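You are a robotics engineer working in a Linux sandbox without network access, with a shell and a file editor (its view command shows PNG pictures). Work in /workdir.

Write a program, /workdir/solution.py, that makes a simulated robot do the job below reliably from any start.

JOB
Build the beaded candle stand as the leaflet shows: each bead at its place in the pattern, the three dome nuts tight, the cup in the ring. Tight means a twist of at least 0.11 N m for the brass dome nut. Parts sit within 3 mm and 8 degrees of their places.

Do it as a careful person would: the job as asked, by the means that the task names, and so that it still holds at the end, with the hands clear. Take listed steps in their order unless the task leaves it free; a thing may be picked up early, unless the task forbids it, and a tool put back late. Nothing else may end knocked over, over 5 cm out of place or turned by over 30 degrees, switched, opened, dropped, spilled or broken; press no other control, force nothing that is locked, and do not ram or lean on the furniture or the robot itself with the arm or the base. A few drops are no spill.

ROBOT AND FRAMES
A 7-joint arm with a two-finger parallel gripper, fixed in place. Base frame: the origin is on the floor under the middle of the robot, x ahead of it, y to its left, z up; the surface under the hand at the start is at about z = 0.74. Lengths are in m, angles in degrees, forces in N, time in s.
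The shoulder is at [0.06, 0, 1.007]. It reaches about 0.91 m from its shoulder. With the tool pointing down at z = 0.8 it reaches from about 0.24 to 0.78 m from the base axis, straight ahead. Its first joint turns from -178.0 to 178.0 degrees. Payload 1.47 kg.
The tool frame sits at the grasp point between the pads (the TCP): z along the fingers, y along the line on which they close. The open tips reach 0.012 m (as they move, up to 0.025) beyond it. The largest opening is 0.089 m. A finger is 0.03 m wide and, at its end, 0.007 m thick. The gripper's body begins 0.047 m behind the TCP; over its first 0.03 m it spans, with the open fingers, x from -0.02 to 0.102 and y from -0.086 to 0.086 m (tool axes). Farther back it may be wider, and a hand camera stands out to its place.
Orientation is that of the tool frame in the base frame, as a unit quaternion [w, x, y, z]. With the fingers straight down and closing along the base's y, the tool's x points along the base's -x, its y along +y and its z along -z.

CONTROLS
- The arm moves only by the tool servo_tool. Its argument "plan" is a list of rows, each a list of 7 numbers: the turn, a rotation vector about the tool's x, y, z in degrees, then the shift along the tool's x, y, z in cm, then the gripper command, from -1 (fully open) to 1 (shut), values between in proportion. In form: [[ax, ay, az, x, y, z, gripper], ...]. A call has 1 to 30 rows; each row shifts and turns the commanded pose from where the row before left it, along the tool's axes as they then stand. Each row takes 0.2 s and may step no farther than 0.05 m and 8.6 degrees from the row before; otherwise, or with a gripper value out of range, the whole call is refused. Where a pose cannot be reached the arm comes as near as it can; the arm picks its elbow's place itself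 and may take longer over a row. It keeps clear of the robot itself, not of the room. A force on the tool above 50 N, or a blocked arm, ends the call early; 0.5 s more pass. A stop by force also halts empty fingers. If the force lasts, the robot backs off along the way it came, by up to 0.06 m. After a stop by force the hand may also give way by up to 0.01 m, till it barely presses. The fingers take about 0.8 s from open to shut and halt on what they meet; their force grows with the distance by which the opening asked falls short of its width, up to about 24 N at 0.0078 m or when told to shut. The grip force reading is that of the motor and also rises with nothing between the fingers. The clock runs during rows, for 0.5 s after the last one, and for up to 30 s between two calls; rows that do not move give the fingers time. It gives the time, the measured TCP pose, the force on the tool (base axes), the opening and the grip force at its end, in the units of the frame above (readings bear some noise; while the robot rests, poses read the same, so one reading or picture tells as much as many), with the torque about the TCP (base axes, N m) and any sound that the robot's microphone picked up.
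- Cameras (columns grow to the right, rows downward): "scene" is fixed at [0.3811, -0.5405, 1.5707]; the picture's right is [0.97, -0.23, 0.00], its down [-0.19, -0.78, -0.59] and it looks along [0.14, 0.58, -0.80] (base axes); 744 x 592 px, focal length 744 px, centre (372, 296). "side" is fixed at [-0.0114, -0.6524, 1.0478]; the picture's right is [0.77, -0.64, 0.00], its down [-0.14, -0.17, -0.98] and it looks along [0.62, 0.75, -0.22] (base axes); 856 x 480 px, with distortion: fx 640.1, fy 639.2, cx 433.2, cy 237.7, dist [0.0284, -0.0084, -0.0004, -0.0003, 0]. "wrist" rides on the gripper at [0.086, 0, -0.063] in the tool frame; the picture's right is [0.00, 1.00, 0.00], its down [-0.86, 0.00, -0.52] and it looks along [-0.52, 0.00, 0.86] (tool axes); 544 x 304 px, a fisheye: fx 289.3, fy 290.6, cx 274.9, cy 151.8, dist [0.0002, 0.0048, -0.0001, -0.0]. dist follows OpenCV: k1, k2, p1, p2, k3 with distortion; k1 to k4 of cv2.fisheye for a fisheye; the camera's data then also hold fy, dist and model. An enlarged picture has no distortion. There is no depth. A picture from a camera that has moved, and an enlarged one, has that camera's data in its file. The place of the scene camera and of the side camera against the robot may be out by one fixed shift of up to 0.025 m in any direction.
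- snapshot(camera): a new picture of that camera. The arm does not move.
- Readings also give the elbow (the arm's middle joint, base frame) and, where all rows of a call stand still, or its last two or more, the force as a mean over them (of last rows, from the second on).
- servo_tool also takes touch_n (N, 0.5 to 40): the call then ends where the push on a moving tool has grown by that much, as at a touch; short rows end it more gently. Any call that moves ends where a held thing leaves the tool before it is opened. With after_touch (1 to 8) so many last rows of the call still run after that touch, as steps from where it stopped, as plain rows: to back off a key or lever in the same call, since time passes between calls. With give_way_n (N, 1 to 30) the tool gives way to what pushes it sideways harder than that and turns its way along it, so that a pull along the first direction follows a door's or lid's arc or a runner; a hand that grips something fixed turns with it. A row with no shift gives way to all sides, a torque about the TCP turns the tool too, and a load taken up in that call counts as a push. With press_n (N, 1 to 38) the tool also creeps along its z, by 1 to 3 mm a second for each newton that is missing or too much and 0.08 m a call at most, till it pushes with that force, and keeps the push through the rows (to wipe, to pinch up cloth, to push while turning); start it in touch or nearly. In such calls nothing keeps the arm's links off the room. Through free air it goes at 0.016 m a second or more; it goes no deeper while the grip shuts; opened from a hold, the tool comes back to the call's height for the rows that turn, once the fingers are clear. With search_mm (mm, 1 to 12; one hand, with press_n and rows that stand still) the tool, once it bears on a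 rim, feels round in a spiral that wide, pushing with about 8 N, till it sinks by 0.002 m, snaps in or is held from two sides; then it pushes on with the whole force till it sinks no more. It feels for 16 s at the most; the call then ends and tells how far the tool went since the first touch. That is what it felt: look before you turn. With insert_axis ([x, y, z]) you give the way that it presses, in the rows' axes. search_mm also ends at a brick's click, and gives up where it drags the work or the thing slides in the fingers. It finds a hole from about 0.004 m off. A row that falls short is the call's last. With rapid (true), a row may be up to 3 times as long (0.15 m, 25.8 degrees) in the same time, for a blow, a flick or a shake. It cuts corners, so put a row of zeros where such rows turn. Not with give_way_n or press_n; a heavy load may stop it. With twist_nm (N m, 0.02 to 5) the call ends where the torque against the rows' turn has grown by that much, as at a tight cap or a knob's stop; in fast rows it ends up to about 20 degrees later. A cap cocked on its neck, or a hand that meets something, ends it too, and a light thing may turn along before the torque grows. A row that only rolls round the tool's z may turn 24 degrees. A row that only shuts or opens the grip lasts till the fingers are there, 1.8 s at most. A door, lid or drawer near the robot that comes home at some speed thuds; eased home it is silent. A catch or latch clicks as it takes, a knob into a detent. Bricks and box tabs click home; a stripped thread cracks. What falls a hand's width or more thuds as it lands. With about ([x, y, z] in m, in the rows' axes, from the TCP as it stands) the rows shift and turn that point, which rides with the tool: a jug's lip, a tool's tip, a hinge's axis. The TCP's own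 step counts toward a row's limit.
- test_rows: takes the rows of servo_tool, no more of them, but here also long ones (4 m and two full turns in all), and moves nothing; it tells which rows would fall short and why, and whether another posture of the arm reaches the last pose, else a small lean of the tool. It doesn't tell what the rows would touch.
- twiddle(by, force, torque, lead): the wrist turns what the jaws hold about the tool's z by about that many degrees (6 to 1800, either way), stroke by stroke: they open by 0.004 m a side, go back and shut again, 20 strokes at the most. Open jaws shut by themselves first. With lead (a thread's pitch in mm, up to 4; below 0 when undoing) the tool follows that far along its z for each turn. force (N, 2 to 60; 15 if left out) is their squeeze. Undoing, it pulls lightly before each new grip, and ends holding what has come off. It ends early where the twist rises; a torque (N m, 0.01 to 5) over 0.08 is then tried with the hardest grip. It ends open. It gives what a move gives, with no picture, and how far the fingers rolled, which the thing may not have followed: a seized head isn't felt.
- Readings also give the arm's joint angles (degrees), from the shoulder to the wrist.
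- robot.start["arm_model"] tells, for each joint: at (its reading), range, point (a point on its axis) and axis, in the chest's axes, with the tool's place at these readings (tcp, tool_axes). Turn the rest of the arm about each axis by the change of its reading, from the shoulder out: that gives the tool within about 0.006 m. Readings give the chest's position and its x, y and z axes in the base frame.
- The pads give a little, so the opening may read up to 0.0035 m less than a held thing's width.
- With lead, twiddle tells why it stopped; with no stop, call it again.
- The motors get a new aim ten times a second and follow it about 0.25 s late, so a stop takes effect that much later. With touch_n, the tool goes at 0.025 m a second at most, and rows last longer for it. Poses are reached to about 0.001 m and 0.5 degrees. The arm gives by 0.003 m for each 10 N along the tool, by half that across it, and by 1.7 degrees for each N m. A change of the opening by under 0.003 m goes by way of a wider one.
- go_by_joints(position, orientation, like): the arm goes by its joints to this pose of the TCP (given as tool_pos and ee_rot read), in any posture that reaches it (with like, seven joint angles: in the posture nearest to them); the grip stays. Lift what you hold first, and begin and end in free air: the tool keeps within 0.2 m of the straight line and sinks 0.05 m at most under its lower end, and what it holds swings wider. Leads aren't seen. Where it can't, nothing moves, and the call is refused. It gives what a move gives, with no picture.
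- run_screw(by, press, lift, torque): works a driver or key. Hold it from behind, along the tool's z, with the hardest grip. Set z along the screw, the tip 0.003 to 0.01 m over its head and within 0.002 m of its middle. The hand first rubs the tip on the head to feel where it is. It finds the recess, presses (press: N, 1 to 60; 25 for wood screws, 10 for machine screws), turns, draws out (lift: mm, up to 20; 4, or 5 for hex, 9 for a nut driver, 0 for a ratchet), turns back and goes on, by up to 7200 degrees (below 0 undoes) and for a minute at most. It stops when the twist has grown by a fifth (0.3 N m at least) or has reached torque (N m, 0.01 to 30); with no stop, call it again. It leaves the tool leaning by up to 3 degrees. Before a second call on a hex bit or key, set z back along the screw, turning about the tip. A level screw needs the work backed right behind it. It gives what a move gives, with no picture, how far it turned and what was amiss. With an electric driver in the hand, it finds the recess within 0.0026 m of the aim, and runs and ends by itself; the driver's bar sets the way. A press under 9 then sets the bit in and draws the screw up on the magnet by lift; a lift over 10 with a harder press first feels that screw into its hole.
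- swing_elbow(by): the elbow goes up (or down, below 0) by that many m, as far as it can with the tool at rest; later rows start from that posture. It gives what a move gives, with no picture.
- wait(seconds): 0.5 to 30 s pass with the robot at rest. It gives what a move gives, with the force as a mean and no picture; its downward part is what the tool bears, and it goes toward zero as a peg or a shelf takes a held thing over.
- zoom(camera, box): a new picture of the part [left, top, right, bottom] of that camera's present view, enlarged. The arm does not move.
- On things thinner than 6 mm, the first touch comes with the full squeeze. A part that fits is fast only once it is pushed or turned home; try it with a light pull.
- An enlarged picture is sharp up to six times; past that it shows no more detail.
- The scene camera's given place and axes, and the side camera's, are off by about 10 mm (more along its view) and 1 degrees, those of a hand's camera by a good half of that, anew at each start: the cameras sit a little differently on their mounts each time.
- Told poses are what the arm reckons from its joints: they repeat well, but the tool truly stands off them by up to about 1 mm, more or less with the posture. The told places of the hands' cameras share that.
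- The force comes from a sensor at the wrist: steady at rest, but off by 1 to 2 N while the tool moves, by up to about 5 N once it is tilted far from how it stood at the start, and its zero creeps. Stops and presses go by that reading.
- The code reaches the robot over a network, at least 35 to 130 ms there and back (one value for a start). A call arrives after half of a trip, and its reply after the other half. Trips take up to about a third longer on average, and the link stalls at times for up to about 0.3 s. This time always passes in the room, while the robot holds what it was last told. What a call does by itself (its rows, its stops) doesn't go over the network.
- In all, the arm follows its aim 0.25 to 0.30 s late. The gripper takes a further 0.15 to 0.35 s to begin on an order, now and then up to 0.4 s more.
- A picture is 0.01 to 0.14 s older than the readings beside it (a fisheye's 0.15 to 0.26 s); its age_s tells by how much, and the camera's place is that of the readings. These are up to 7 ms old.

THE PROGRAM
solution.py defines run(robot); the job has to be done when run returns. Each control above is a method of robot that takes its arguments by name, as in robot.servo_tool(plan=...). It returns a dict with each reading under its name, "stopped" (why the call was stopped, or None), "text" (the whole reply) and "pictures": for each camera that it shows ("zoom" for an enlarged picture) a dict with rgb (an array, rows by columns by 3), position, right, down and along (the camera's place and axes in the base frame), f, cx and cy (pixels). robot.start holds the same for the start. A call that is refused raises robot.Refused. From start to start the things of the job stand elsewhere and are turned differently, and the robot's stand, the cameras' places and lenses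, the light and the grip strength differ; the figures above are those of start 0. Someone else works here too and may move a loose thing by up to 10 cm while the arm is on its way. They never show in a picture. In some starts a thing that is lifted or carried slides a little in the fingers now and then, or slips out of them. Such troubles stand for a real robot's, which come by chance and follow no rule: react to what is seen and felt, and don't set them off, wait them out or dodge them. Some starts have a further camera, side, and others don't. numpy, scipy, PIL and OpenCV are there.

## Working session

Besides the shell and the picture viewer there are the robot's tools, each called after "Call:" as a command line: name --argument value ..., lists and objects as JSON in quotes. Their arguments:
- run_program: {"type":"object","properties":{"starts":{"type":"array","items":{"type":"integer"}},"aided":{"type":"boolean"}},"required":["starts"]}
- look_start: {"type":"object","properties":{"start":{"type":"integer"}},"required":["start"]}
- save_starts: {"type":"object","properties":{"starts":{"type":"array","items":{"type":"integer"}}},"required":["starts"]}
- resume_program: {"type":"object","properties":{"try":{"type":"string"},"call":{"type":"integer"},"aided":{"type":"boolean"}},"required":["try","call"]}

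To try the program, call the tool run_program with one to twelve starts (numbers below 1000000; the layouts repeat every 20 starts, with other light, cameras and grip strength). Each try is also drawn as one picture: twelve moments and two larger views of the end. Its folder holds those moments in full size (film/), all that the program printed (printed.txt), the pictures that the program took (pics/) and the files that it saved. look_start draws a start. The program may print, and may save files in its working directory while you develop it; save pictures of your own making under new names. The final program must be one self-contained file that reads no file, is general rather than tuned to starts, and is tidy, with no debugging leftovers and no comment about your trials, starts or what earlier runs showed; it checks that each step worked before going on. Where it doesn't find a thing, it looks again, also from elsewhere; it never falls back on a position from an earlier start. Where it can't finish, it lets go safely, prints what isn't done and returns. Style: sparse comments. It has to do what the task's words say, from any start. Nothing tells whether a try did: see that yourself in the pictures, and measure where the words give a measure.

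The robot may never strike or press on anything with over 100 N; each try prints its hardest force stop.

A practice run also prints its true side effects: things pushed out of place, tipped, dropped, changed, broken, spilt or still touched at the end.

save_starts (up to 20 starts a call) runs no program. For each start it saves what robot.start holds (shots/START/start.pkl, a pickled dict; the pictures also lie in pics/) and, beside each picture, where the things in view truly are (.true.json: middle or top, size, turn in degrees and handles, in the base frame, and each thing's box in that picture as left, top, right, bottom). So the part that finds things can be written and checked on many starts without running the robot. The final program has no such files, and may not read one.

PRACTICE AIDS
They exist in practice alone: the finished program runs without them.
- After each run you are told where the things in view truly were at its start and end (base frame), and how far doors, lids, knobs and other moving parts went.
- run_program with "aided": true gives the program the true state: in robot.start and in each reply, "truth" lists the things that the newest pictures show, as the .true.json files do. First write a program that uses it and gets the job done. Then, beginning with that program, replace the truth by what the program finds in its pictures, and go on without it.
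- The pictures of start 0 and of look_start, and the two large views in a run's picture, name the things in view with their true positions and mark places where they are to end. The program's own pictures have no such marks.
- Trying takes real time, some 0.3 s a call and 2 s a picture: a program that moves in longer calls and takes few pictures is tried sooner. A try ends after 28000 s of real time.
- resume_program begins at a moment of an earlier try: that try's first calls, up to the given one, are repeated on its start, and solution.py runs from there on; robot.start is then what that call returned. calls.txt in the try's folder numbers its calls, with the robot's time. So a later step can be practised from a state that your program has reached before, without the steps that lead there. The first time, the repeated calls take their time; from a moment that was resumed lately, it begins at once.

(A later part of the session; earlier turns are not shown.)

Call:
run_program --starts '[41,42,43,44,45,46,47,48,49,50,51,52]'

```text
start 41: the program ran to its end; ended at 1127 s after 464 calls; force stops 0; side effects: none; picture: runs/022_start41/film.png
truly, at the start (base frame, m): brown wooden bead middle [0.74, 0.128, 0.757], turned -90.0 degrees; brown wooden bead middle [0.353, 0.068, 0.749], turned -43.0 degrees; brown wooden bead middle [0.632, 0.185, 0.757], turned -90.0 degrees; red round bead middle [0.578, 0.128, 0.757], turned -90.0 degrees; yellow round bead middle [0.449, 0.215, 0.749], turned 172.0 degrees; blue round bead middle [0.578, 0.242, 0.757], turned -90.0 degrees; blue round bead middle [0.685, 0.342, 0.749], turned 35.0 degrees; red round bead middle [0.74, 0.185, 0.757], turned -90.0 degrees; yellow round bead middle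 [0.409, 0.09, 0.749], turned 140.0 degrees; yellow round bead middle [0.552, 0.193, 0.757], turned 42.0 degrees; blue round bead middle [0.748, 0.234, 0.757], turned 26.0 degrees; red round bead middle [0.686, 0.128, 0.757], turned -90.0 degrees; white faceted bead middle [0.632, 0.128, 0.757], turned -90.0 degrees; white faceted bead middle [0.686, 0.185, 0.757], turned -90.0 degrees; white faceted bead middle [0.632, 0.242, 0.757], turned -90.0 degrees; wooden top ring middle [0.692, -0.22, 0.762], turned -90.0 degrees
truly, at the end (base frame, m): brown wooden bead middle [0.66, -0.019, 0.768], turned 106.0 degrees; brown wooden bead middle [0.582, -0.065, 0.768], turned 55.0 degrees; brown wooden bead middle [0.581, 0.025, 0.768], turned -30.0 degrees; red round bead middle [0.659, -0.02, 0.786], turned -162.0 degrees; yellow round bead middle [0.582, -0.065, 0.804], turned 172.0 degrees; blue round bead middle [0.582, -0.065, 0.786], turned 5.0 degrees; blue round bead middle [0.581, 0.025, 0.822], turned -34.0 degrees; red round bead middle [0.582, -0.065, 0.822], turned 102.0 degrees; yellow round bead middle [0.581, 0.025, 0.786], turned -151.0 degrees; yellow round bead middle [0.66, -0.019, 0.822], turned 112.0 degrees; blue round bead middle [0.659, -0.019, 0.804], turned 28.0 degrees; red round bead middle [0.581, 0.025, 0.804], turned -90.0 degrees; white faceted bead middle [0.582, -0.065, 0.84], turned -21.0 degrees; white faceted bead middle [0.659, -0.019, 0.84], turned -35.0 degrees; white faceted bead middle [0.581, 0.025, 0.84], turned -59.0 degrees; wooden top ring middle [0.608, -0.02, 0.853], turned -89.0 degrees
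The stand is built.

start 42: the program ran to its end; ended at 1122 s after 454 calls; force stops 0; side effects: none; picture: runs/022_start42/film.png
truly, at the start (base frame, m): brown wooden bead middle [0.74, 0.178, 0.757], turned -90.0 degrees; brown wooden bead middle [0.514, 0.26, 0.757], turned 28.0 degrees; brown wooden bead middle [0.632, 0.235, 0.757], turned -90.0 degrees; red round bead middle [0.578, 0.178, 0.757], turned -90.0 degrees; yellow round bead middle [0.344, 0.248, 0.749], turned -55.0 degrees; blue round bead middle [0.578, 0.292, 0.757], turned -90.0 degrees; blue round bead middle [0.58, 0.375, 0.749], turned -22.0 degrees; red round bead middle [0.748, 0.242, 0.757], turned -81.0 degrees; yellow round bead middle [0.445, 0.237, 0.749], turned -112.0 degrees; yellow round bead middle [0.578, 0.235, 0.757], turned -90.0 degrees; blue round bead middle [0.626, 0.402, 0.749], turned -161.0 degrees; red round bead middle [0.686, 0.178, 0.757], turned -90.0 degrees; white faceted bead middle [0.632, 0.178, 0.757], turned -90.0 degrees; white faceted bead middle [0.686, 0.235, 0.757], turned -90.0 degrees; white faceted bead middle [0.634, 0.276, 0.757], turned -64.0 degrees; wooden top ring middle [0.692, -0.17, 0.762], turned -90.0 degrees
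truly, at the end (base frame, m): brown wooden bead middle [0.66, 0.029, 0.768], turned 103.0 degrees; brown wooden bead middle [0.583, -0.017, 0.768], turned 47.0 degrees; brown wooden bead middle [0.581, 0.074, 0.768], turned -164.0 degrees; red round bead middle [0.66, 0.03, 0.786], turned -161.0 degrees; yellow round bead middle [0.581, 0.073, 0.786], turned -54.0 degrees; blue round bead middle [0.582, -0.017, 0.786], turned 1.0 degrees; blue round bead middle [0.66, 0.03, 0.804], turned -20.0 degrees; red round bead middle [0.582, -0.017, 0.822], turned 110.0 degrees; yellow round bead middle [0.583, -0.016, 0.804], turned -110.0 degrees; yellow round bead middle [0.66, 0.03, 0.822], turned -89.0 degrees; blue round bead middle [0.581, 0.074, 0.822], turned -159.0 degrees; red round bead middle [0.581, 0.074, 0.804], turned -33.0 degrees; white faceted bead middle [0.582, -0.017, 0.84], turned -158.0 degrees; white faceted bead middle [0.66, 0.03, 0.84], turned -89.0 degrees; white faceted bead middle [0.581, 0.074, 0.84], turned -61.0 degrees; wooden top ring middle [0.608, 0.028, 0.853], turned -89.0 degrees
The stand is built.

start 43: the program ran to its end; ended at 1146 s after 473 calls; force stops 0; side effects: none; picture: runs/022_start43/film.png
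truly, at the start (base frame, m): brown wooden bead middle [0.74, 0.128, 0.757], turned -90.0 degrees; brown wooden bead middle [0.387, 0.163, 0.749], turned -106.0 degrees; brown wooden bead middle [0.623, 0.195, 0.757], turned 149.0 degrees; red round bead middle [0.578, 0.128, 0.757], turned -90.0 degrees; yellow round bead middle [0.519, 0.299, 0.749], turned 94.0 degrees; blue round bead middle [0.578, 0.242, 0.757], turned -90.0 degrees; blue round bead middle [0.669, 0.231, 0.757], turned -40.0 degrees; red round bead middle [0.76, 0.181, 0.757], turned 164.0 degrees; yellow round bead middle [0.521, 0.158, 0.757], turned 98.0 degrees; yellow round bead middle [0.578, 0.185, 0.757], turned -90.0 degrees; blue round bead middle [0.735, 0.36, 0.749], turned 49.0 degrees; red round bead middle [0.697, 0.117, 0.757], turned -72.0 degrees; white faceted bead middle [0.632, 0.128, 0.757], turned -90.0 degrees; white faceted bead middle [0.686, 0.185, 0.757], turned -90.0 degrees; white faceted bead middle [0.484, 0.362, 0.749], turned 152.0 degrees; wooden top ring middle [0.692, -0.22, 0.762], turned -90.0 degrees
truly, at the end (base frame, m): brown wooden bead middle [0.658, -0.021, 0.768], turned 102.0 degrees; brown wooden bead middle [0.581, -0.066, 0.768], turned -1.0 degrees; brown wooden bead middle [0.58, 0.023, 0.768], turned 142.0 degrees; red round bead middle [0.659, -0.02, 0.786], turned -161.0 degrees; yellow round bead middle [0.658, -0.02, 0.822], turned -175.0 degrees; blue round bead middle [0.582, -0.067, 0.786], turned 2.0 degrees; blue round bead middle [0.658, -0.02, 0.804], turned 53.0 degrees; red round bead middle [0.582, -0.067, 0.822], turned 171.0 degrees; yellow round bead middle [0.58, 0.023, 0.786], turned 103.0 degrees; yellow round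 bead middle [0.582, -0.066, 0.804], turned -87.0 degrees; blue round bead middle [0.58, 0.023, 0.822], turned 145.0 degrees; red round bead middle [0.579, 0.023, 0.804], turned -162.0 degrees; white faceted bead middle [0.582, -0.067, 0.84], turned -160.0 degrees; white faceted bead middle [0.58, 0.023, 0.84], turned -88.0 degrees; white faceted bead middle [0.658, -0.02, 0.84], turned 148.0 degrees; wooden top ring middle [0.607, -0.021, 0.853], turned -89.0 degrees
The stand is built.

start 44: the program ran to its end; ended at 1148 s after 469 calls; force stops 0; side effects: none; picture: runs/022_start44/film.png
truly, at the start (base frame, m): brown wooden bead middle [0.753, 0.027, 0.757], turned 8.0 degrees; brown wooden bead middle [0.524, 0.085, 0.757], turned -90.0 degrees; brown wooden bead middle [0.632, 0.085, 0.757], turned -90.0 degrees; red round bead middle [0.578, 0.028, 0.757], turned -90.0 degrees; yellow round bead middle [0.383, 0.176, 0.749], turned 119.0 degrees; blue round bead middle [0.578, 0.142, 0.757], turned -90.0 degrees; blue round bead middle [0.686, 0.126, 0.757], turned -22.0 degrees; red round bead middle [0.757, 0.1, 0.757], turned 99.0 degrees; yellow round bead middle [0.434, 0.087, 0.749], turned 84.0 degrees; yellow round bead middle [0.578, 0.085, 0.757], turned -90.0 degrees; blue round bead middle [0.744, 0.171, 0.758], turned -11.0 degrees; red round bead middle [0.686, 0.028, 0.757], turned -90.0 degrees; white faceted bead middle [0.628, 0.005, 0.757], turned -70.0 degrees; white faceted bead middle [0.686, 0.085, 0.757], turned -90.0 degrees; white faceted bead middle [0.577, 0.198, 0.749], turned -131.0 degrees; wooden top ring middle [0.692, -0.32, 0.762], turned -90.0 degrees
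truly, at the end (base frame, m): brown wooden bead middle [0.66, -0.121, 0.768], turned -141.0 degrees; brown wooden bead middle [0.581, -0.165, 0.768], turned -148.0 degrees; brown wooden bead middle [0.582, -0.075, 0.768], turned -41.0 degrees; red round bead middle [0.66, -0.121, 0.786], turned -166.0 degrees; yellow round bead middle [0.583, -0.074, 0.786], turned -148.0 degrees; blue round bead middle [0.581, -0.165, 0.786], turned -63.0 degrees; blue round bead middle [0.659, -0.121, 0.804], turned 68.0 degrees; red round bead middle [0.581, -0.164, 0.822], turned 37.0 degrees; yellow round bead middle [0.581, -0.164, 0.804], turned 17.0 degrees; yellow round bead middle [0.66, -0.121, 0.822], turned -91.0 degrees; blue round bead middle [0.583, -0.075, 0.822], turned -173.0 degrees; red round bead middle [0.583, -0.075, 0.804], turned -33.0 degrees; white faceted bead middle [0.581, -0.165, 0.84], turned 138.0 degrees; white faceted bead middle [0.66, -0.12, 0.84], turned -90.0 degrees; white faceted bead middle [0.582, -0.074, 0.84], turned -39.0 degrees; wooden top ring middle [0.608, -0.12, 0.853], turned -91.0 degrees
The stand is built.

start 45: the program ran to its end; ended at 1173 s after 468 calls; force stops 0; side effects: none; picture: runs/022_start45/film.png
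truly, at the start (base frame, m): brown wooden bead middle [0.745, 0.094, 0.757], turned -10.0 degrees; brown wooden bead middle [0.433, 0.191, 0.749], turned -162.0 degrees; brown wooden bead middle [0.632, 0.135, 0.757], turned -90.0 degrees; red round bead middle [0.578, 0.078, 0.757], turned -90.0 degrees; yellow round bead middle [0.508, 0.21, 0.757], turned -67.0 degrees; blue round bead middle [0.578, 0.192, 0.757], turned -90.0 degrees; blue round bead middle [0.706, 0.204, 0.757], turned -33.0 degrees; red round bead middle [0.757, 0.149, 0.757], turned 18.0 degrees; yellow round bead middle [0.401, 0.125, 0.749], turned -82.0 degrees; yellow round bead middle [0.578, 0.135, 0.757], turned -90.0 degrees; blue round bead middle [0.749, 0.317, 0.749], turned 122.0 degrees; red round bead middle [0.686, 0.078, 0.757], turned -90.0 degrees; white faceted bead middle [0.621, 0.05, 0.757], turned -68.0 degrees; white faceted bead middle [0.686, 0.135, 0.757], turned -90.0 degrees; white faceted bead middle [0.651, 0.298, 0.749], turned -17.0 degrees; wooden top ring middle [0.692, -0.27, 0.762], turned -90.0 degrees
truly, at the end (base frame, m): brown wooden bead middle [0.66, -0.07, 0.768], turned -164.0 degrees; brown wooden bead middle [0.582, -0.115, 0.768], turned 128.0 degrees; brown wooden bead middle [0.582, -0.025, 0.768], turned -44.0 degrees; red round bead middle [0.659, -0.07, 0.786], turned -90.0 degrees; yellow round bead middle [0.582, -0.115, 0.804], turned -127.0 degrees; blue round bead middle [0.582, -0.115, 0.786], turned -59.0 degrees; blue round bead middle [0.66, -0.07, 0.804], turned 56.0 degrees; red round bead middle [0.582, -0.115, 0.822], turned 148.0 degrees; yellow round bead middle [0.581, -0.025, 0.786], turned -19.0 degrees; yellow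 round bead middle [0.66, -0.07, 0.822], turned -90.0 degrees; blue round bead middle [0.581, -0.025, 0.822], turned -142.0 degrees; red round bead middle [0.582, -0.025, 0.804], turned -32.0 degrees; white faceted bead middle [0.582, -0.115, 0.84], turned -127.0 degrees; white faceted bead middle [0.581, -0.025, 0.84], turned -29.0 degrees; white faceted bead middle [0.659, -0.07, 0.84], turned -15.0 degrees; wooden top ring middle [0.607, -0.07, 0.853], turned -90.0 degrees
The stand is built.

start 46: the program ran to its end; ended at 1230 s after 513 calls; force stops 0; side effects: none; picture: runs/022_start46/film.png
truly, at the start (base frame, m): brown wooden bead middle [0.729, 0.244, 0.757], turned 42.0 degrees; brown wooden bead middle [0.475, 0.276, 0.749], turned 169.0 degrees; brown wooden bead middle [0.623, 0.322, 0.757], turned 37.0 degrees; red round bead middle [0.588, 0.215, 0.757], turned -31.0 degrees; yellow round bead middle [0.45, 0.369, 0.749], turned 69.0 degrees; blue round bead middle [0.578, 0.342, 0.757], turned -90.0 degrees; blue round bead middle [0.714, 0.431, 0.749], turned 43.0 degrees; red round bead middle [0.74, 0.285, 0.757], turned -90.0 degrees; yellow round bead middle [0.431, 0.068, 0.749], turned -110.0 degrees; yellow round bead middle [0.578, 0.285, 0.757], turned -90.0 degrees; blue round bead middle [0.761, 0.352, 0.757], turned -122.0 degrees; red round bead middle [0.674, 0.235, 0.757], turned 13.0 degrees; white faceted bead middle [0.632, 0.228, 0.757], turned -90.0 degrees; white faceted bead middle [0.686, 0.285, 0.757], turned -90.0 degrees; white faceted bead middle [0.625, 0.445, 0.749], turned 107.0 degrees; wooden top ring middle [0.692, -0.12, 0.762], turned -90.0 degrees
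truly, at the end (base frame, m): brown wooden bead middle [0.658, 0.08, 0.768], turned -14.0 degrees; brown wooden bead middle [0.581, 0.035, 0.768], turned 169.0 degrees; brown wooden bead middle [0.58, 0.124, 0.768], turned 27.0 degrees; red round bead middle [0.659, 0.081, 0.786], turned -125.0 degrees; yellow round bead middle [0.581, 0.034, 0.804], turned 71.0 degrees; blue round bead middle [0.581, 0.034, 0.786], turned -1.0 degrees; blue round bead middle [0.581, 0.125, 0.822], turned 152.0 degrees; red round bead middle [0.581, 0.034, 0.822], turned 90.0 degrees; yellow round bead middle [0.58, 0.125, 0.786], turned -110.0 degrees; yellow round bead middle [0.659, 0.081, 0.822], turned -90.0 degrees; blue round bead middle [0.659, 0.08, 0.804], turned -129.0 degrees; red round bead middle [0.581, 0.125, 0.804], turned -10.0 degrees; white faceted bead middle [0.581, 0.035, 0.84], turned -30.0 degrees; white faceted bead middle [0.581, 0.125, 0.84], turned -90.0 degrees; white faceted bead middle [0.659, 0.08, 0.84], turned -164.0 degrees; wooden top ring middle [0.607, 0.081, 0.853], turned -90.0 degrees
The stand is built.

start 47: the program ran to its end; ended at 1156 s after 457 calls; force stops 0; side effects: none; picture: runs/022_start47/film.png
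truly, at the start (base frame, m): brown wooden bead middle [0.738, 0.01, 0.757], turned -7.0 degrees; brown wooden bead middle [0.441, 0.147, 0.749], turned 29.0 degrees; brown wooden bead middle [0.632, 0.085, 0.757], turned -90.0 degrees; red round bead middle [0.578, 0.028, 0.757], turned -90.0 degrees; yellow round bead middle [0.493, 0.232, 0.749], turned -130.0 degrees; blue round bead middle [0.578, 0.142, 0.757], turned -90.0 degrees; blue round bead middle [0.68, 0.225, 0.749], turned -119.0 degrees; red round bead middle [0.74, 0.085, 0.757], turned -90.0 degrees; yellow round bead middle [0.535, 0.069, 0.757], turned 115.0 degrees; yellow round bead middle [0.578, 0.085, 0.757], turned -90.0 degrees; blue round bead middle [0.71, 0.147, 0.757], turned 10.0 degrees; red round bead middle [0.686, 0.028, 0.757], turned -90.0 degrees; white faceted bead middle [0.632, 0.028, 0.757], turned -90.0 degrees; white faceted bead middle [0.686, 0.085, 0.757], turned -90.0 degrees; white faceted bead middle [0.632, 0.142, 0.757], turned -90.0 degrees; wooden top ring middle [0.692, -0.32, 0.762], turned -90.0 degrees
truly, at the end (base frame, m): brown wooden bead middle [0.658, -0.121, 0.768], turned -106.0 degrees; brown wooden bead middle [0.579, -0.165, 0.768], turned -8.0 degrees; brown wooden bead middle [0.58, -0.076, 0.768], turned -46.0 degrees; red round bead middle [0.658, -0.12, 0.786], turned -144.0 degrees; yellow round bead middle [0.658, -0.121, 0.822], turned -130.0 degrees; blue round bead middle [0.579, -0.165, 0.786], turned -52.0 degrees; blue round bead middle [0.58, -0.075, 0.822], turned -27.0 degrees; red round bead middle [0.579, -0.166, 0.822], turned 121.0 degrees; yellow round bead middle [0.579, -0.076, 0.786], turned 122.0 degrees; yellow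 round bead middle [0.579, -0.166, 0.804], turned -149.0 degrees; blue round bead middle [0.657, -0.121, 0.804], turned 101.0 degrees; red round bead middle [0.58, -0.075, 0.804], turned -33.0 degrees; white faceted bead middle [0.579, -0.165, 0.84], turned 139.0 degrees; white faceted bead middle [0.658, -0.121, 0.84], turned -89.0 degrees; white faceted bead middle [0.58, -0.075, 0.84], turned 2.0 degrees; wooden top ring middle [0.605, -0.121, 0.853], turned -90.0 degrees
The stand is built.

start 48: the program ran to its end; ended at 1147 s after 475 calls; force stops 0; side effects: none; picture: runs/022_start48/film.png
truly, at the start (base frame, m): brown wooden bead middle [0.74, 0.178, 0.757], turned -90.0 degrees; brown wooden bead middle [0.405, 0.173, 0.749], turned 71.0 degrees; brown wooden bead middle [0.632, 0.235, 0.757], turned -90.0 degrees; red round bead middle [0.578, 0.178, 0.757], turned -90.0 degrees; yellow round bead middle [0.309, 0.141, 0.749], turned -133.0 degrees; blue round bead middle [0.486, 0.363, 0.749], turned -136.0 degrees; blue round bead middle [0.71, 0.379, 0.749], turned -27.0 degrees; red round bead middle [0.74, 0.235, 0.757], turned -90.0 degrees; yellow round bead middle [0.524, 0.178, 0.757], turned -90.0 degrees; yellow round bead middle [0.578, 0.235, 0.757], turned -90.0 degrees; blue round bead middle [0.715, 0.271, 0.757], turned -87.0 degrees; red round bead middle [0.691, 0.188, 0.757], turned -173.0 degrees; white faceted bead middle [0.64, 0.189, 0.757], turned 110.0 degrees; white faceted bead middle [0.686, 0.235, 0.757], turned -90.0 degrees; white faceted bead middle [0.632, 0.292, 0.757], turned -90.0 degrees; wooden top ring middle [0.692, -0.17, 0.762], turned -90.0 degrees
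truly, at the end (base frame, m): brown wooden bead middle [0.66, 0.029, 0.768], turned 103.0 degrees; brown wooden bead middle [0.581, -0.015, 0.768], turned 103.0 degrees; brown wooden bead middle [0.583, 0.075, 0.768], turned -32.0 degrees; red round bead middle [0.66, 0.029, 0.786], turned -163.0 degrees; yellow round bead middle [0.583, 0.075, 0.786], turned -133.0 degrees; blue round bead middle [0.58, -0.015, 0.786], turned -109.0 degrees; blue round bead middle [0.583, 0.076, 0.822], turned 74.0 degrees; red round bead middle [0.581, -0.015, 0.822], turned 39.0 degrees; yellow round bead middle [0.581, -0.015, 0.804], turned -150.0 degrees; yellow round bead middle [0.66, 0.029, 0.822], turned -91.0 degrees; blue round bead middle [0.66, 0.028, 0.804], turned 105.0 degrees; red round bead middle [0.583, 0.075, 0.804], turned -124.0 degrees; white faceted bead middle [0.581, -0.015, 0.84], turned 48.0 degrees; white faceted bead middle [0.66, 0.029, 0.84], turned -91.0 degrees; white faceted bead middle [0.583, 0.075, 0.84], turned -1.0 degrees; wooden top ring middle [0.608, 0.029, 0.853], turned -92.0 degrees
The stand is built.

start 49: the program ran to its end; ended at 1346 s after 611 calls; force stops 0; side effects: none; picture: runs/022_start49/film.png
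truly, at the start (base frame, m): brown wooden bead middle [0.805, 0.11, 0.757], turned -79.0 degrees; brown wooden bead middle [0.574, 0.185, 0.757], turned -90.0 degrees; brown wooden bead middle [0.682, 0.185, 0.757], turned -90.0 degrees; red round bead middle [0.595, 0.134, 0.757], turned 67.0 degrees; yellow round bead middle [0.432, 0.216, 0.749], turned -27.0 degrees; blue round bead middle [0.618, 0.341, 0.749], turned -97.0 degrees; blue round bead middle [0.701, 0.362, 0.749], turned 6.0 degrees; red round bead middle [0.79, 0.185, 0.757], turned -90.0 degrees; yellow round bead middle [0.488, 0.059, 0.749], turned -174.0 degrees; yellow round bead middle [0.628, 0.185, 0.757], turned -90.0 degrees; blue round bead middle [0.79, 0.242, 0.757], turned -90.0 degrees; red round bead middle [0.739, 0.103, 0.757], turned 111.0 degrees; white faceted bead middle [0.688, 0.118, 0.757], turned 106.0 degrees; white faceted bead middle [0.736, 0.185, 0.757], turned -90.0 degrees; white faceted bead middle [0.698, 0.248, 0.757], turned 121.0 degrees; wooden top ring middle [0.737, -0.24, 0.762], turned -92.0 degrees
truly, at the end (base frame, m): brown wooden bead middle [0.71, -0.019, 0.768], turned 130.0 degrees; brown wooden bead middle [0.633, -0.065, 0.768], turned -87.0 degrees; brown wooden bead middle [0.632, 0.025, 0.768], turned -33.0 degrees; red round bead middle [0.71, -0.018, 0.786], turned 14.0 degrees; yellow round bead middle [0.631, 0.026, 0.786], turned 31.0 degrees; blue round bead middle [0.71, -0.018, 0.804], turned -95.0 degrees; blue round bead middle [0.632, 0.025, 0.822], turned 88.0 degrees; red round bead middle [0.632, -0.065, 0.822], turned 29.0 degrees; yellow round bead middle [0.633, -0.065, 0.804], turned -172.0 degrees; yellow round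 bead middle [0.71, -0.018, 0.822], turned -90.0 degrees; blue round bead middle [0.633, -0.065, 0.786], turned -89.0 degrees; red round bead middle [0.632, 0.025, 0.804], turned 22.0 degrees; white faceted bead middle [0.633, -0.065, 0.84], turned 10.0 degrees; white faceted bead middle [0.71, -0.018, 0.84], turned -80.0 degrees; white faceted bead middle [0.632, 0.025, 0.84], turned -148.0 degrees; wooden top ring middle [0.658, -0.019, 0.853], turned -89.0 degrees
red bead on the front right rod: the arm did not get there (stopped in row 5: the held thing left the tool; the commanded pose is now the measured one)
white bead on the front left rod: the arm did not get there (stopped in row 1: the held thing left the tool; the commanded pose is now the measured one)
The stand is built.

start 50: the program ran to its end; ended at 1164 s after 472 calls; force stops 0; side effects: none; picture: runs/022_start50/film.png
truly, at the start (base frame, m): brown wooden bead middle [0.756, 0.128, 0.757], turned 165.0 degrees; brown wooden bead middle [0.4, 0.149, 0.749], turned -129.0 degrees; brown wooden bead middle [0.632, 0.185, 0.757], turned -90.0 degrees; red round bead middle [0.578, 0.102, 0.757], turned 179.0 degrees; yellow round bead middle [0.511, 0.325, 0.749], turned -81.0 degrees; blue round bead middle [0.543, 0.306, 0.751], turned 6.0 degrees; blue round bead middle [0.686, 0.242, 0.757], turned -90.0 degrees; red round bead middle [0.74, 0.185, 0.757], turned -90.0 degrees; yellow round bead middle [0.524, 0.128, 0.757], turned -90.0 degrees; yellow round bead middle [0.601, 0.226, 0.757], turned 34.0 degrees; blue round bead middle [0.776, 0.338, 0.749], turned -123.0 degrees; red round bead middle [0.678, 0.109, 0.757], turned 96.0 degrees; white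 faceted bead middle [0.632, 0.128, 0.757], turned -90.0 degrees; white faceted bead middle [0.686, 0.185, 0.757], turned -90.0 degrees; white faceted bead middle [0.714, 0.323, 0.749], turned 46.0 degrees; wooden top ring middle [0.692, -0.22, 0.762], turned -90.0 degrees
truly, at the end (base frame, m): brown wooden bead middle [0.658, -0.02, 0.768], turned -13.0 degrees; brown wooden bead middle [0.581, -0.065, 0.768], turned -24.0 degrees; brown wooden bead middle [0.581, 0.024, 0.768], turned -75.0 degrees; red round bead middle [0.659, -0.021, 0.786], turned 89.0 degrees; yellow round bead middle [0.659, -0.021, 0.822], turned -81.0 degrees; blue round bead middle [0.581, -0.066, 0.786], turned 16.0 degrees; blue round bead middle [0.659, -0.02, 0.804], turned 0.0 degrees; red round bead middle [0.58, -0.065, 0.822], turned 101.0 degrees; yellow round bead middle [0.58, 0.024, 0.786], turned -90.0 degrees; yellow round bead middle [0.581, -0.066, 0.804], turned 34.0 degrees; blue round bead middle [0.581, 0.024, 0.822], turned -43.0 degrees; red round bead middle [0.581, 0.025, 0.804], turned 9.0 degrees; white faceted bead middle [0.58, -0.066, 0.84], turned -160.0 degrees; white faceted bead middle [0.581, 0.025, 0.84], turned -90.0 degrees; white faceted bead middle [0.658, -0.02, 0.84], turned 146.0 degrees; wooden top ring middle [0.607, -0.021, 0.853], turned -91.0 degrees
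The stand is built.

start 51: the program ran to its end; ended at 1132 s after 479 calls; force stops 0; side effects: none; picture: runs/022_start51/film.png
truly, at the start (base frame, m): brown wooden bead middle [0.731, 0.067, 0.757], turned 151.0 degrees; brown wooden bead middle [0.43, 0.142, 0.749], turned -13.0 degrees; brown wooden bead middle [0.632, 0.135, 0.757], turned -90.0 degrees; red round bead middle [0.578, 0.078, 0.757], turned -90.0 degrees; yellow round bead middle [0.447, 0.182, 0.749], turned 102.0 degrees; blue round bead middle [0.578, 0.192, 0.757], turned -90.0 degrees; blue round bead middle [0.71, 0.213, 0.757], turned 47.0 degrees; red round bead middle [0.756, 0.165, 0.757], turned -132.0 degrees; yellow round bead middle [0.419, 0.086, 0.749], turned -163.0 degrees; yellow round bead middle [0.578, 0.135, 0.757], turned -90.0 degrees; blue round bead middle [0.74, 0.318, 0.749], turned 71.0 degrees; red round bead middle [0.675, 0.092, 0.757], turned 54.0 degrees; white faceted bead middle [0.622, 0.058, 0.757], turned -29.0 degrees; white faceted bead middle [0.686, 0.135, 0.757], turned -90.0 degrees; white faceted bead middle [0.561, 0.293, 0.749], turned -140.0 degrees; wooden top ring middle [0.692, -0.27, 0.762], turned -90.0 degrees
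truly, at the end (base frame, m): brown wooden bead middle [0.66, -0.07, 0.768], turned 53.0 degrees; brown wooden bead middle [0.582, -0.116, 0.768], turned -98.0 degrees; brown wooden bead middle [0.583, -0.025, 0.768], turned -90.0 degrees; red round bead middle [0.66, -0.071, 0.786], turned -92.0 degrees; yellow round bead middle [0.582, -0.116, 0.804], turned 102.0 degrees; blue round bead middle [0.582, -0.116, 0.786], turned 0.0 degrees; blue round bead middle [0.66, -0.071, 0.804], turned 143.0 degrees; red round bead middle [0.582, -0.115, 0.822], turned 58.0 degrees; yellow round bead middle [0.582, -0.026, 0.786], turned -167.0 degrees; yellow round bead middle [0.66, -0.071, 0.822], turned -90.0 degrees; blue round bead middle [0.582, -0.025, 0.822], turned 161.0 degrees; red round bead middle [0.582, -0.025, 0.804], turned -7.0 degrees; white faceted bead middle [0.582, -0.116, 0.84], turned -121.0 degrees; white faceted bead middle [0.583, -0.025, 0.84], turned -90.0 degrees; white faceted bead middle [0.66, -0.071, 0.84], turned -141.0 degrees; wooden top ring middle [0.608, -0.071, 0.853], turned -91.0 degrees
The stand is built.

start 52: the program ran to its end; ended at 1112 s after 493 calls; force stops 0; side effects: none; picture: runs/022_start52/film.png
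truly, at the start (base frame, m): brown wooden bead middle [0.74, 0.078, 0.757], turned -90.0 degrees; brown wooden bead middle [0.44, 0.038, 0.749], turned 47.0 degrees; brown wooden bead middle [0.617, 0.144, 0.757], turned 0.0 degrees; red round bead middle [0.578, 0.078, 0.757], turned -90.0 degrees; yellow round bead middle [0.346, 0.076, 0.749], turned -18.0 degrees; blue round bead middle [0.548, 0.189, 0.757], turned 2.0 degrees; blue round bead middle [0.686, 0.192, 0.757], turned -90.0 degrees; red round bead middle [0.762, 0.128, 0.757], turned 113.0 degrees; yellow round bead middle [0.524, 0.078, 0.757], turned -90.0 degrees; yellow round bead middle [0.562, 0.144, 0.757], turned 84.0 degrees; blue round bead middle [0.74, 0.192, 0.757], turned -90.0 degrees; red round bead middle [0.686, 0.078, 0.757], turned -90.0 degrees; white faceted bead middle [0.644, 0.057, 0.757], turned 46.0 degrees; white faceted bead middle [0.686, 0.135, 0.757], turned -90.0 degrees; white faceted bead middle [0.57, 0.304, 0.749], turned 158.0 degrees; wooden top ring middle [0.692, -0.27, 0.762], turned -90.0 degrees
truly, at the end (base frame, m): brown wooden bead middle [0.581, -0.027, 0.768], turned 1.0 degrees; brown wooden bead middle [0.659, -0.071, 0.768], turned -90.0 degrees; brown wooden bead middle [0.581, -0.117, 0.768], turned 88.0 degrees; red round bead middle [0.659, -0.072, 0.786], turned -146.0 degrees; yellow round bead middle [0.581, -0.027, 0.786], turned -16.0 degrees; blue round bead middle [0.581, -0.117, 0.786], turned 91.0 degrees; blue round bead middle [0.66, -0.071, 0.804], turned 0.0 degrees; red round bead middle [0.581, -0.117, 0.822], turned 117.0 degrees; yellow round bead middle [0.581, -0.116, 0.804], turned -90.0 degrees; yellow round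 bead middle [0.659, -0.072, 0.822], turned 85.0 degrees; blue round bead middle [0.581, -0.027, 0.822], turned 2.0 degrees; red round bead middle [0.582, -0.027, 0.804], turned -147.0 degrees; white faceted bead middle [0.581, -0.116, 0.84], turned -45.0 degrees; white faceted bead middle [0.582, -0.026, 0.84], turned -89.0 degrees; white faceted bead middle [0.659, -0.072, 0.84], turned 159.0 degrees; wooden top ring middle [0.607, -0.072, 0.853], turned -90.0 degrees
The stand is built.
```

```bash
cd /workdir; rm -rf src_022; cp -r src src_022; cat st.py; python3 st.py 022 | cut -c1-220
```

```text
import sys,re,glob,collections
for d in sorted(glob.glob(f'/workdir/runs/{sys.argv[1]}*')):
    t=open(d+'/trace.txt').read()
    m=re.search(r'^loose (\[.*\]) \(',t,re.M)
    L=eval(m.group(1)) if m else []
    c=collections.Counter(k for k,_ in L)
    want=dict(red=3,blue=3,yellow=3,brown=3,white=3,nut=3,cup=1,ring=1,green=1)
    diff={k:c[k]-n for k,n in want.items() if c[k]!=n}
    parts=re.split(r'^== step ',t,flags=re.M)[1:]
    out=[]
    for p in parts:
        i=int(p.split()[0]); n=len(re.findall(r'^\d+ (servo|twid|go_)',p,re.M)); k=len(re.findall(r"'touch_n': 6",p))
        sv=len(re.findall(r', 1\.0[89]\d*\] phi',p))
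        if 2<=i<98 and (n>24 or k>1 or (k and i>17)): out.append(f'{i}:{n}c/{k}p/{sv}s')
    print(d.split('/')[-1],diff,' '.join(out))
022_start41 {} 10:27c/0p/0s 19:30c/0p/0s 21:18c/1p/0s
022_start42 {} 11:31c/2p/0s
022_start43 {'white': 1} 11:28c/1p/0s 12:28c/1p/0s 21:18c/1p/0s
022_start44 {'white': 1} 4:28c/1p/0s 11:28c/1p/0s 21:18c/1p/0s
022_start45 {} 11:27c/0p/0s 12:31c/2p/0s 21:16c/1p/0s
022_start46 {} 10:28c/1p/0s 11:28c/1p/0s 12:28c/1p/0s 16:28c/1p/0s 21:33c/6p/0s
022_start47 {} 19:32c/0p/0s 21:18c/1p/0s
022_start48 {'white': 1} 11:28c/1p/0s 12:30c/1p/0s 21:18c/1p/0s
022_start49 {'white': 1} 4:40c/1p/4s 5:27c/0p/0s 11:43c/0p/4s 12:27c/0p/0s 15:32c/1p/4s 21:18c/1p/0s
022_start50 {} 5:29c/0p/0s 12:27c/0p/0s 16:27c/0p/0s 21:16c/1p/0s
022_start51 {} 7:18c/2p/0s 12:28c/1p/0s 20:30c/0p/0s 21:16c/1p/0s
022_start52 {'white': 1} 11:28c/1p/0s 21:16c/1p/0s
```

```bash
cd /workdir && cat tr.sh; W=175 ./tr.sh 022_start46 "== step 21" 0 44; W=175 ./tr.sh 022_start41 "== step 19" 0 36 | tail -26
```

```text
#!/bin/bash
# tr.sh run pattern before after
sed "s/servo_tool//; s/ M \[[^]]*\]//; s/{'mean force[^}]*}//; s/j3,7/j/; s/{'touch_n': \([0-9.]*\)}/T\1/" runs/$1/trace.txt | grep -B${3:-8} -A${4:-0} -m${5:-9} -E "$2" | cut -c1-${W:-190}
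== step 21 cup call 474
475  12  t 1174.6 [0.6055, 0.0993, 0.9506] phi 90.0 tilt -0.0 F [0.1, 0.0, 0.4] gap 0.0317 0.1 j 17.3 -75.8  
   find_stand  -> [0.6069 0.0799 0.74  ] lean 0.0 to -94 yaw 0.5 [0.54 0.   0.   0.   0.77]
477  3  t 1176.1 [0.6069, 0.0997, 0.9584] phi 90.0 tilt -0.2 F [-0.5, 0.3, 0.5] gap 0.0317 0.0 j 17.4 -76.0  
   find_fitted (pic478, ring, [0.6069 0.0799 0.853 ] lean 0.0 to -94 yaw 0.5) -> [0.6071 0.0802 0.8536] lean 0.2 to -34 yaw -4.9 [0.78 0.93 0.42 0.04 0.41]
479  6  t 1178.1 [0.5821, -0.0841, 0.93] phi 130.5 tilt -0.2 F [-0.2, 0.3, 0.2] gap 0.0627 0.1 j 14.5 -137.0  
480  5  t 1179.8 [0.5813, -0.0855, 0.8455] phi 130.2 tilt -0.1 F [-0.2, -0.2, 0.3] gap 0.0627 0.1 j 13.5 -135.3  
   find_part (pic481, cup, [ 0.5819 -0.0849  0.765 ]) -> [ 0.5827 -0.0856  0.7646] lean 0.1 to -121 yaw 0.4 [0.75 0.41]
482  2  t 1181.2 [0.5829, -0.0853, 0.8461] phi 130.2 tilt -0.1 F [-0.3, 0.0, 0.1] gap 0.0627 0.1 j 13.5 -135.2  
483  3 T4.0 t 1184.2 [0.5828, -0.0855, 0.7898] phi 130.2 tilt -0.1 F [-0.1, 0.2, 0.3] gap 0.0627 0.0 j 12.4 -133.8  
484  1  t 1186.2 [0.5827, -0.0855, 0.7898] phi 129.9 tilt -0.1 F [0.3, 0.5, 0.2] gap 0.052 27.7 j 12.4 -133.5  
485  3  t 1187.5 [0.5821, -0.0857, 0.8455] phi 129.9 tilt -0.3 F [-0.4, 0.1, -0.4] gap 0.052 27.5 j 13.7 -134.9  
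486  4  t 1188.9 [0.5824, -0.0848, 0.9298] phi 129.9 tilt 0.1 F [0.0, 0.3, -0.9] gap 0.052 27.7 j 14.6 -136.4  
487  24  t 1194.3 [0.6076, 0.0804, 0.9278] phi -29.5 tilt -0.1 F [0.1, -0.4, -0.2] gap 0.052 27.3 j 3.3 38.9  
   find_held (pic488, cup, [0.0002 0.     0.0248] lean 179.8 to -65 yaw 129.8) -> [-0.0001  0.0001  0.0245] lean 179.6 to -23 yaw 129.7 [0.74 0.85]
489  8  t 1196.7 [0.6073, 0.0801, 0.9025] phi -29.5 tilt -0.1 F [-0.5, -0.2, -0.2] gap 0.052 27.6 j 3.2 38.9  
490  8 T4.0 t 1198.3 [0.6073, 0.0804, 0.8963] phi -29.5 tilt -0.1 F [-1.2, 0.3, 0.5] gap 0.052 26.7 j 3.2 39.0 stopped in row 5: the force on the tool changed by as much as wa
491  5 T6.0 t 1199.8 [0.6065, 0.0807, 0.8955] phi -29.5 tilt 0.1 F [-0.6, -0.3, -0.2] gap 0.052 26.8 j 3.3 38.6 stopped in row 4: the force on the tool changed by as much as w
492  4  t 1201.2 [0.607, 0.0806, 0.8984] phi -29.4 tilt -0.2 F [0.0, 0.3, 0.1] gap 0.052 26.7 j 3.2 39.0  
493  6 T4.0 t 1202.6 [0.6064, 0.0812, 0.8944] phi -29.5 tilt 0.1 F [-2.1, 0.5, 0.3] gap 0.0515 26.8 j 3.2 39.0 stopped in row 4: the force on the tool changed by as much as wa
494  5 T6.0 t 1204.0 [0.6067, 0.0804, 0.8953] phi -29.5 tilt -0.1 F [-0.5, -0.4, 0.9] gap 0.0515 25.7 j 3.3 38.6 stopped in row 4: the force on the tool changed by as much as 
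495  4  t 1205.4 [0.6072, 0.0804, 0.8978] phi -29.5 tilt 0.1 F [-0.1, 0.0, -0.4] gap 0.0515 25.1 j 3.3 38.5  
496  6 T4.0 t 1206.6 [0.6069, 0.0807, 0.8952] phi -29.5 tilt 0.1 F [-1.0, 0.0, -0.1] gap 0.0515 25.7 j 3.3 38.5 stopped in row 3: the force on the tool changed by as much as w
497  5 T6.0 t 1207.9 [0.607, 0.0809, 0.8953] phi -29.5 tilt 0.1 F [-0.7, 0.0, 0.1] gap 0.0515 25.1 j 3.2 38.9 stopped in row 3: the force on the tool changed by as much as was
498  5  t 1209.6 [0.6067, 0.08, 0.898] phi -29.5 tilt 0.1 F [-0.2, -0.2, -0.4] gap 0.0515 25.4 j 3.2 38.8  
499  6 T4.0 t 1211.0 [0.6069, 0.0802, 0.8957] phi -29.5 tilt 0.1 F [-0.3, 0.8, 0.0] gap 0.0515 25.3 j 3.2 38.8 stopped in row 4: the force on the tool changed by as much as wa
500  5 T6.0 t 1212.3 [0.606, 0.0806, 0.8951] phi -29.4 tilt -0.2 F [-0.2, 1.9, -0.3] gap 0.0515 25.1 j 3.2 38.6 stopped in row 4: the force on the tool changed by as much as w
501  5  t 1214.0 [0.6076, 0.0807, 0.8982] phi -29.5 tilt 0.2 F [-0.6, 0.3, -0.4] gap 0.0515 25.1 j 3.2 38.7  
502  6 T4.0 t 1215.4 [0.6069, 0.0807, 0.8953] phi -29.5 tilt 0.2 F [-0.7, 0.6, 0.2] gap 0.0515 25.0 j 3.2 38.7 stopped in row 4: the force on the tool changed by as much as wa
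503  5 T6.0 t 1216.7 [0.6069, 0.0807, 0.8953] phi -29.5 tilt 0.2 F [-0.7, 0.5, 0.5] gap 0.0515 25.6 j 3.2 38.7 stopped in row 3: the force on the tool changed by as much as wa
504  4  t 1218.1 [0.6074, 0.0792, 0.8979] phi -29.5 tilt 0.2 F [0.1, 0.4, -0.1] gap 0.0515 25.1 j 3.1 38.6  
505  6 T4.0 t 1219.2 [0.6075, 0.0798, 0.8966] phi -29.5 tilt 0.2 F [-0.7, 0.8, 0.0] gap 0.0515 25.9 j 3.1 38.6 stopped in row 3: the force on the tool changed by as much as wa
506  6 T6.0 t 1220.7 [0.6071, 0.0803, 0.8954] phi -29.5 tilt 0.2 F [-1.0, 0.6, 0.6] gap 0.0515 25.3 j 3.1 38.7 stopped in row 4: the force on the tool changed by as much as wa
507  4  t 1222.1 [0.6059, 0.0809, 0.8984] phi -29.4 tilt -0.3 F [0.5, 0.4, -0.3] gap 0.0515 25.0 j 3.1 39.0  
508  6 T4.0 t 1224.3 [0.6064, 0.0811, 0.8885] phi -29.4 tilt -0.1 F [0.0, 0.2, 1.0] gap 0.0512 25.9 j 3.1 39.0 stopped in row 6: the force on the tool changed by as much as wa
509  1  t 1225.7 [0.6064, 0.0812, 0.8885] phi -29.4 tilt -0.1 F [0.1, -0.1, 0.7] gap 0.0616 0.1 j 3.1 39.0  
510  2  t 1226.7 [0.6057, 0.0809, 0.93] phi -29.4 tilt -0.3 F [0.3, 0.0, 0.2] gap 0.0616 0.1 j 3.1 38.8  
511  3  t 1228.0 [0.6241, 0.0696, 0.93] phi -29.4 tilt -0.1 F [0.0, 0.3, 0.5] gap 0.0616 0.1 j 2.6 37.4  
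   find_fitted (pic512, cup, [0.6069 0.0799 0.862 ] lean 0.0 to -94 yaw 0.5) -> [0.6065 0.0812 0.8618] lean 0.3 to -57 yaw 0.3 [0.8  0.85]
== step 98 withdrawing call 512
513  4  t 1229.7 [0.6239, 0.0697, 1.09] phi -29.4 tilt -0.1 F [-0.1, 0.1, 0.6] gap 0.0616 0.1 j 2.5 36.9  
## The stand is built.
395  2  t 722.1 [0.4338, 0.0219, 0.9308] phi 160.1 tilt 0.0 F [0.0, 1.6, 0.1] gap 0.0208 27.8 j 11.8 -159.8  
396  8  t 724.3 [0.4325, 0.0236, 0.7924] phi 160.0 tilt -0.2 F [-0.2, 1.6, 0.1] gap 0.0208 28.0 j 11.9 -156.6  
397  9 T4.0 t 727.5 [0.4328, 0.0227, 0.7667] phi 160.0 tilt -0.1 F [0.0, 1.4, 1.3] gap 0.0208 27.9 j 11.4 -155.0  
398  1  t 728.7 [0.4326, 0.0228, 0.7667] phi 160.0 tilt -0.1 F [-0.3, 1.5, 0.6] gap 0.0308 0.1 j 11.4 -155.0  
399  4  t 730.1 [0.4323, 0.023, 0.7966] phi 160.1 tilt -0.1 F [-0.4, 1.7, 0.4] gap 0.0308 0.1 j 12.0 -156.9  
400  4  t 731.6 [0.4321, 0.023, 0.9298] phi 160.0 tilt 0.1 F [-0.2, 1.3, 0.6] gap 0.0308 0.1 j 13.6 -160.2  
401  1  t 732.9 [0.4403, 0.0203, 0.9297] phi 160.0 tilt 0.1 F [-0.4, 1.7, 0.6] gap 0.0496 0.1 j 13.4 -160.2  
402  5  t 734.5 [0.4401, 0.0207, 0.8231] phi 160.0 tilt 0.1 F [-0.2, 1.5, 0.5] gap 0.0496 0.1 j 13.8 -157.4  
   find_part (pic403, nut, [0.4407 0.0199 0.749 ]) -> [0.4392 0.0206 0.7495] lean 0.2 to 11 yaw 10.6 [0.58 0.18]
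404  2  t 735.9 [0.4401, 0.0205, 0.8221] phi 160.0 tilt 0.1 F [-0.2, 1.7, 0.4] gap 0.0296 0.2 j 13.8 -157.3  
405  3 T4.0 t 738.9 [0.4397, 0.0205, 0.7669] phi 160.0 tilt 0.1 F [-0.1, 1.5, 0.8] gap 0.0296 0.1 j 12.9 -153.7  
406  1  t 740.1 [0.4393, 0.0205, 0.7668] phi 160.0 tilt -0.3 F [-0.1, 1.6, 0.6] gap 0.0208 27.9 j 13.1 -154.3  
407  3  t 741.3 [0.4389, 0.0205, 0.8224] phi 160.0 tilt 0.1 F [-0.1, 1.5, 0.1] gap 0.0208 27.3 j 13.9 -157.5  
408  5  t 743.0 [0.4397, 0.0202, 0.9296] phi 160.0 tilt -0.1 F [-0.1, 1.6, -0.1] gap 0.0208 28.1 j 11.9 -160.1  
409  22  t 748.2 [0.5798, 0.0246, 0.9296] phi 0.5 tilt -0.1 F [0.0, 1.2, -0.1] gap 0.0208 27.5 j 18.1 5.1  
410  3  t 749.4 [0.5794, 0.0252, 0.908] phi 0.3 tilt 0.1 F [-0.3, 1.5, 0.1] gap 0.0208 27.7 j 17.8 6.0  
   find_tip (pic411, [0.5799 0.0251 0.865 ], 0.00799999999999998) -> [0.5798 0.0248 0.865 ] [0.93]
   find_held (pic411, nut, [0.0002 0.     0.0171] lean 179.7 to -179 yaw 149.4) -> [-0.0001 -0.      0.0167] lean 179.7 to -179 yaw 149.4 [0.71 0.  ]
412  5  t 751.2 [0.5797, 0.0242, 0.8946] phi 0.3 tilt 0.1 F [-0.3, 1.4, 0.2] gap 0.0208 27.6 j 17.6 6.2  
413  11 T4.0 t 753.6 [0.5796, 0.0251, 0.8883] phi 0.3 tilt 0.1 F [-0.7, 1.8, 0.6] gap 0.0208 27.7 j 17.5 6.3 stopped in row 9: the force on the tool changed by as much as was 
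414 twiddle 0 {'by': 1080, 'lead': 0.8, 'torque': 0.145} t 814.8 [0.5798, 0.0249, 0.8868] phi -149.7 tilt -0.6 F [0.0, 1.9, 0.5] gap 0.0316 0.1 j -12.1 149.8  
415 twiddle 0 {'by': 1080, 'lead': 0.8, 'torque': 0.145} t 874.5 [0.5798, 0.025, 0.8842] phi -160.4 tilt -0.4 F [-0.1, 1.3, 0.3] gap 0.0316 0.0 j -16.5 159.0  
416 twiddle 0 {'by': 1080, 'lead': 0.8, 'torque': 0.145} t 908.0 [0.5793, 0.0248, 0.8838] phi 17.0 tilt 0.2 F [-0.1, 1.4, 0.3] gap 0.0316 0.1 j 3.4 -13.9 the twist at the wris
417  2  t 909.1 [0.5795, 0.025, 0.9301] phi 17.0 tilt -0.1 F [-0.1, 1.5, 0.3] gap 0.0316 0.1 j 3.4 -13.8  
418  3  t 910.3 [0.5991, 0.0309, 0.9296] phi 17.0 tilt -0.0 F [0.0, 1.4, 0.3] gap 0.0316 0.0 j 3.6 -13.1  
   find_fitted (pic419, nut, [0.5799 0.0251 0.866 ] lean 0.0 to -141 yaw 0.6) -> [0.5793 0.0253 0.867 ] lean 0.5 to 16 yaw 13.9 [0.8 0. ]
```

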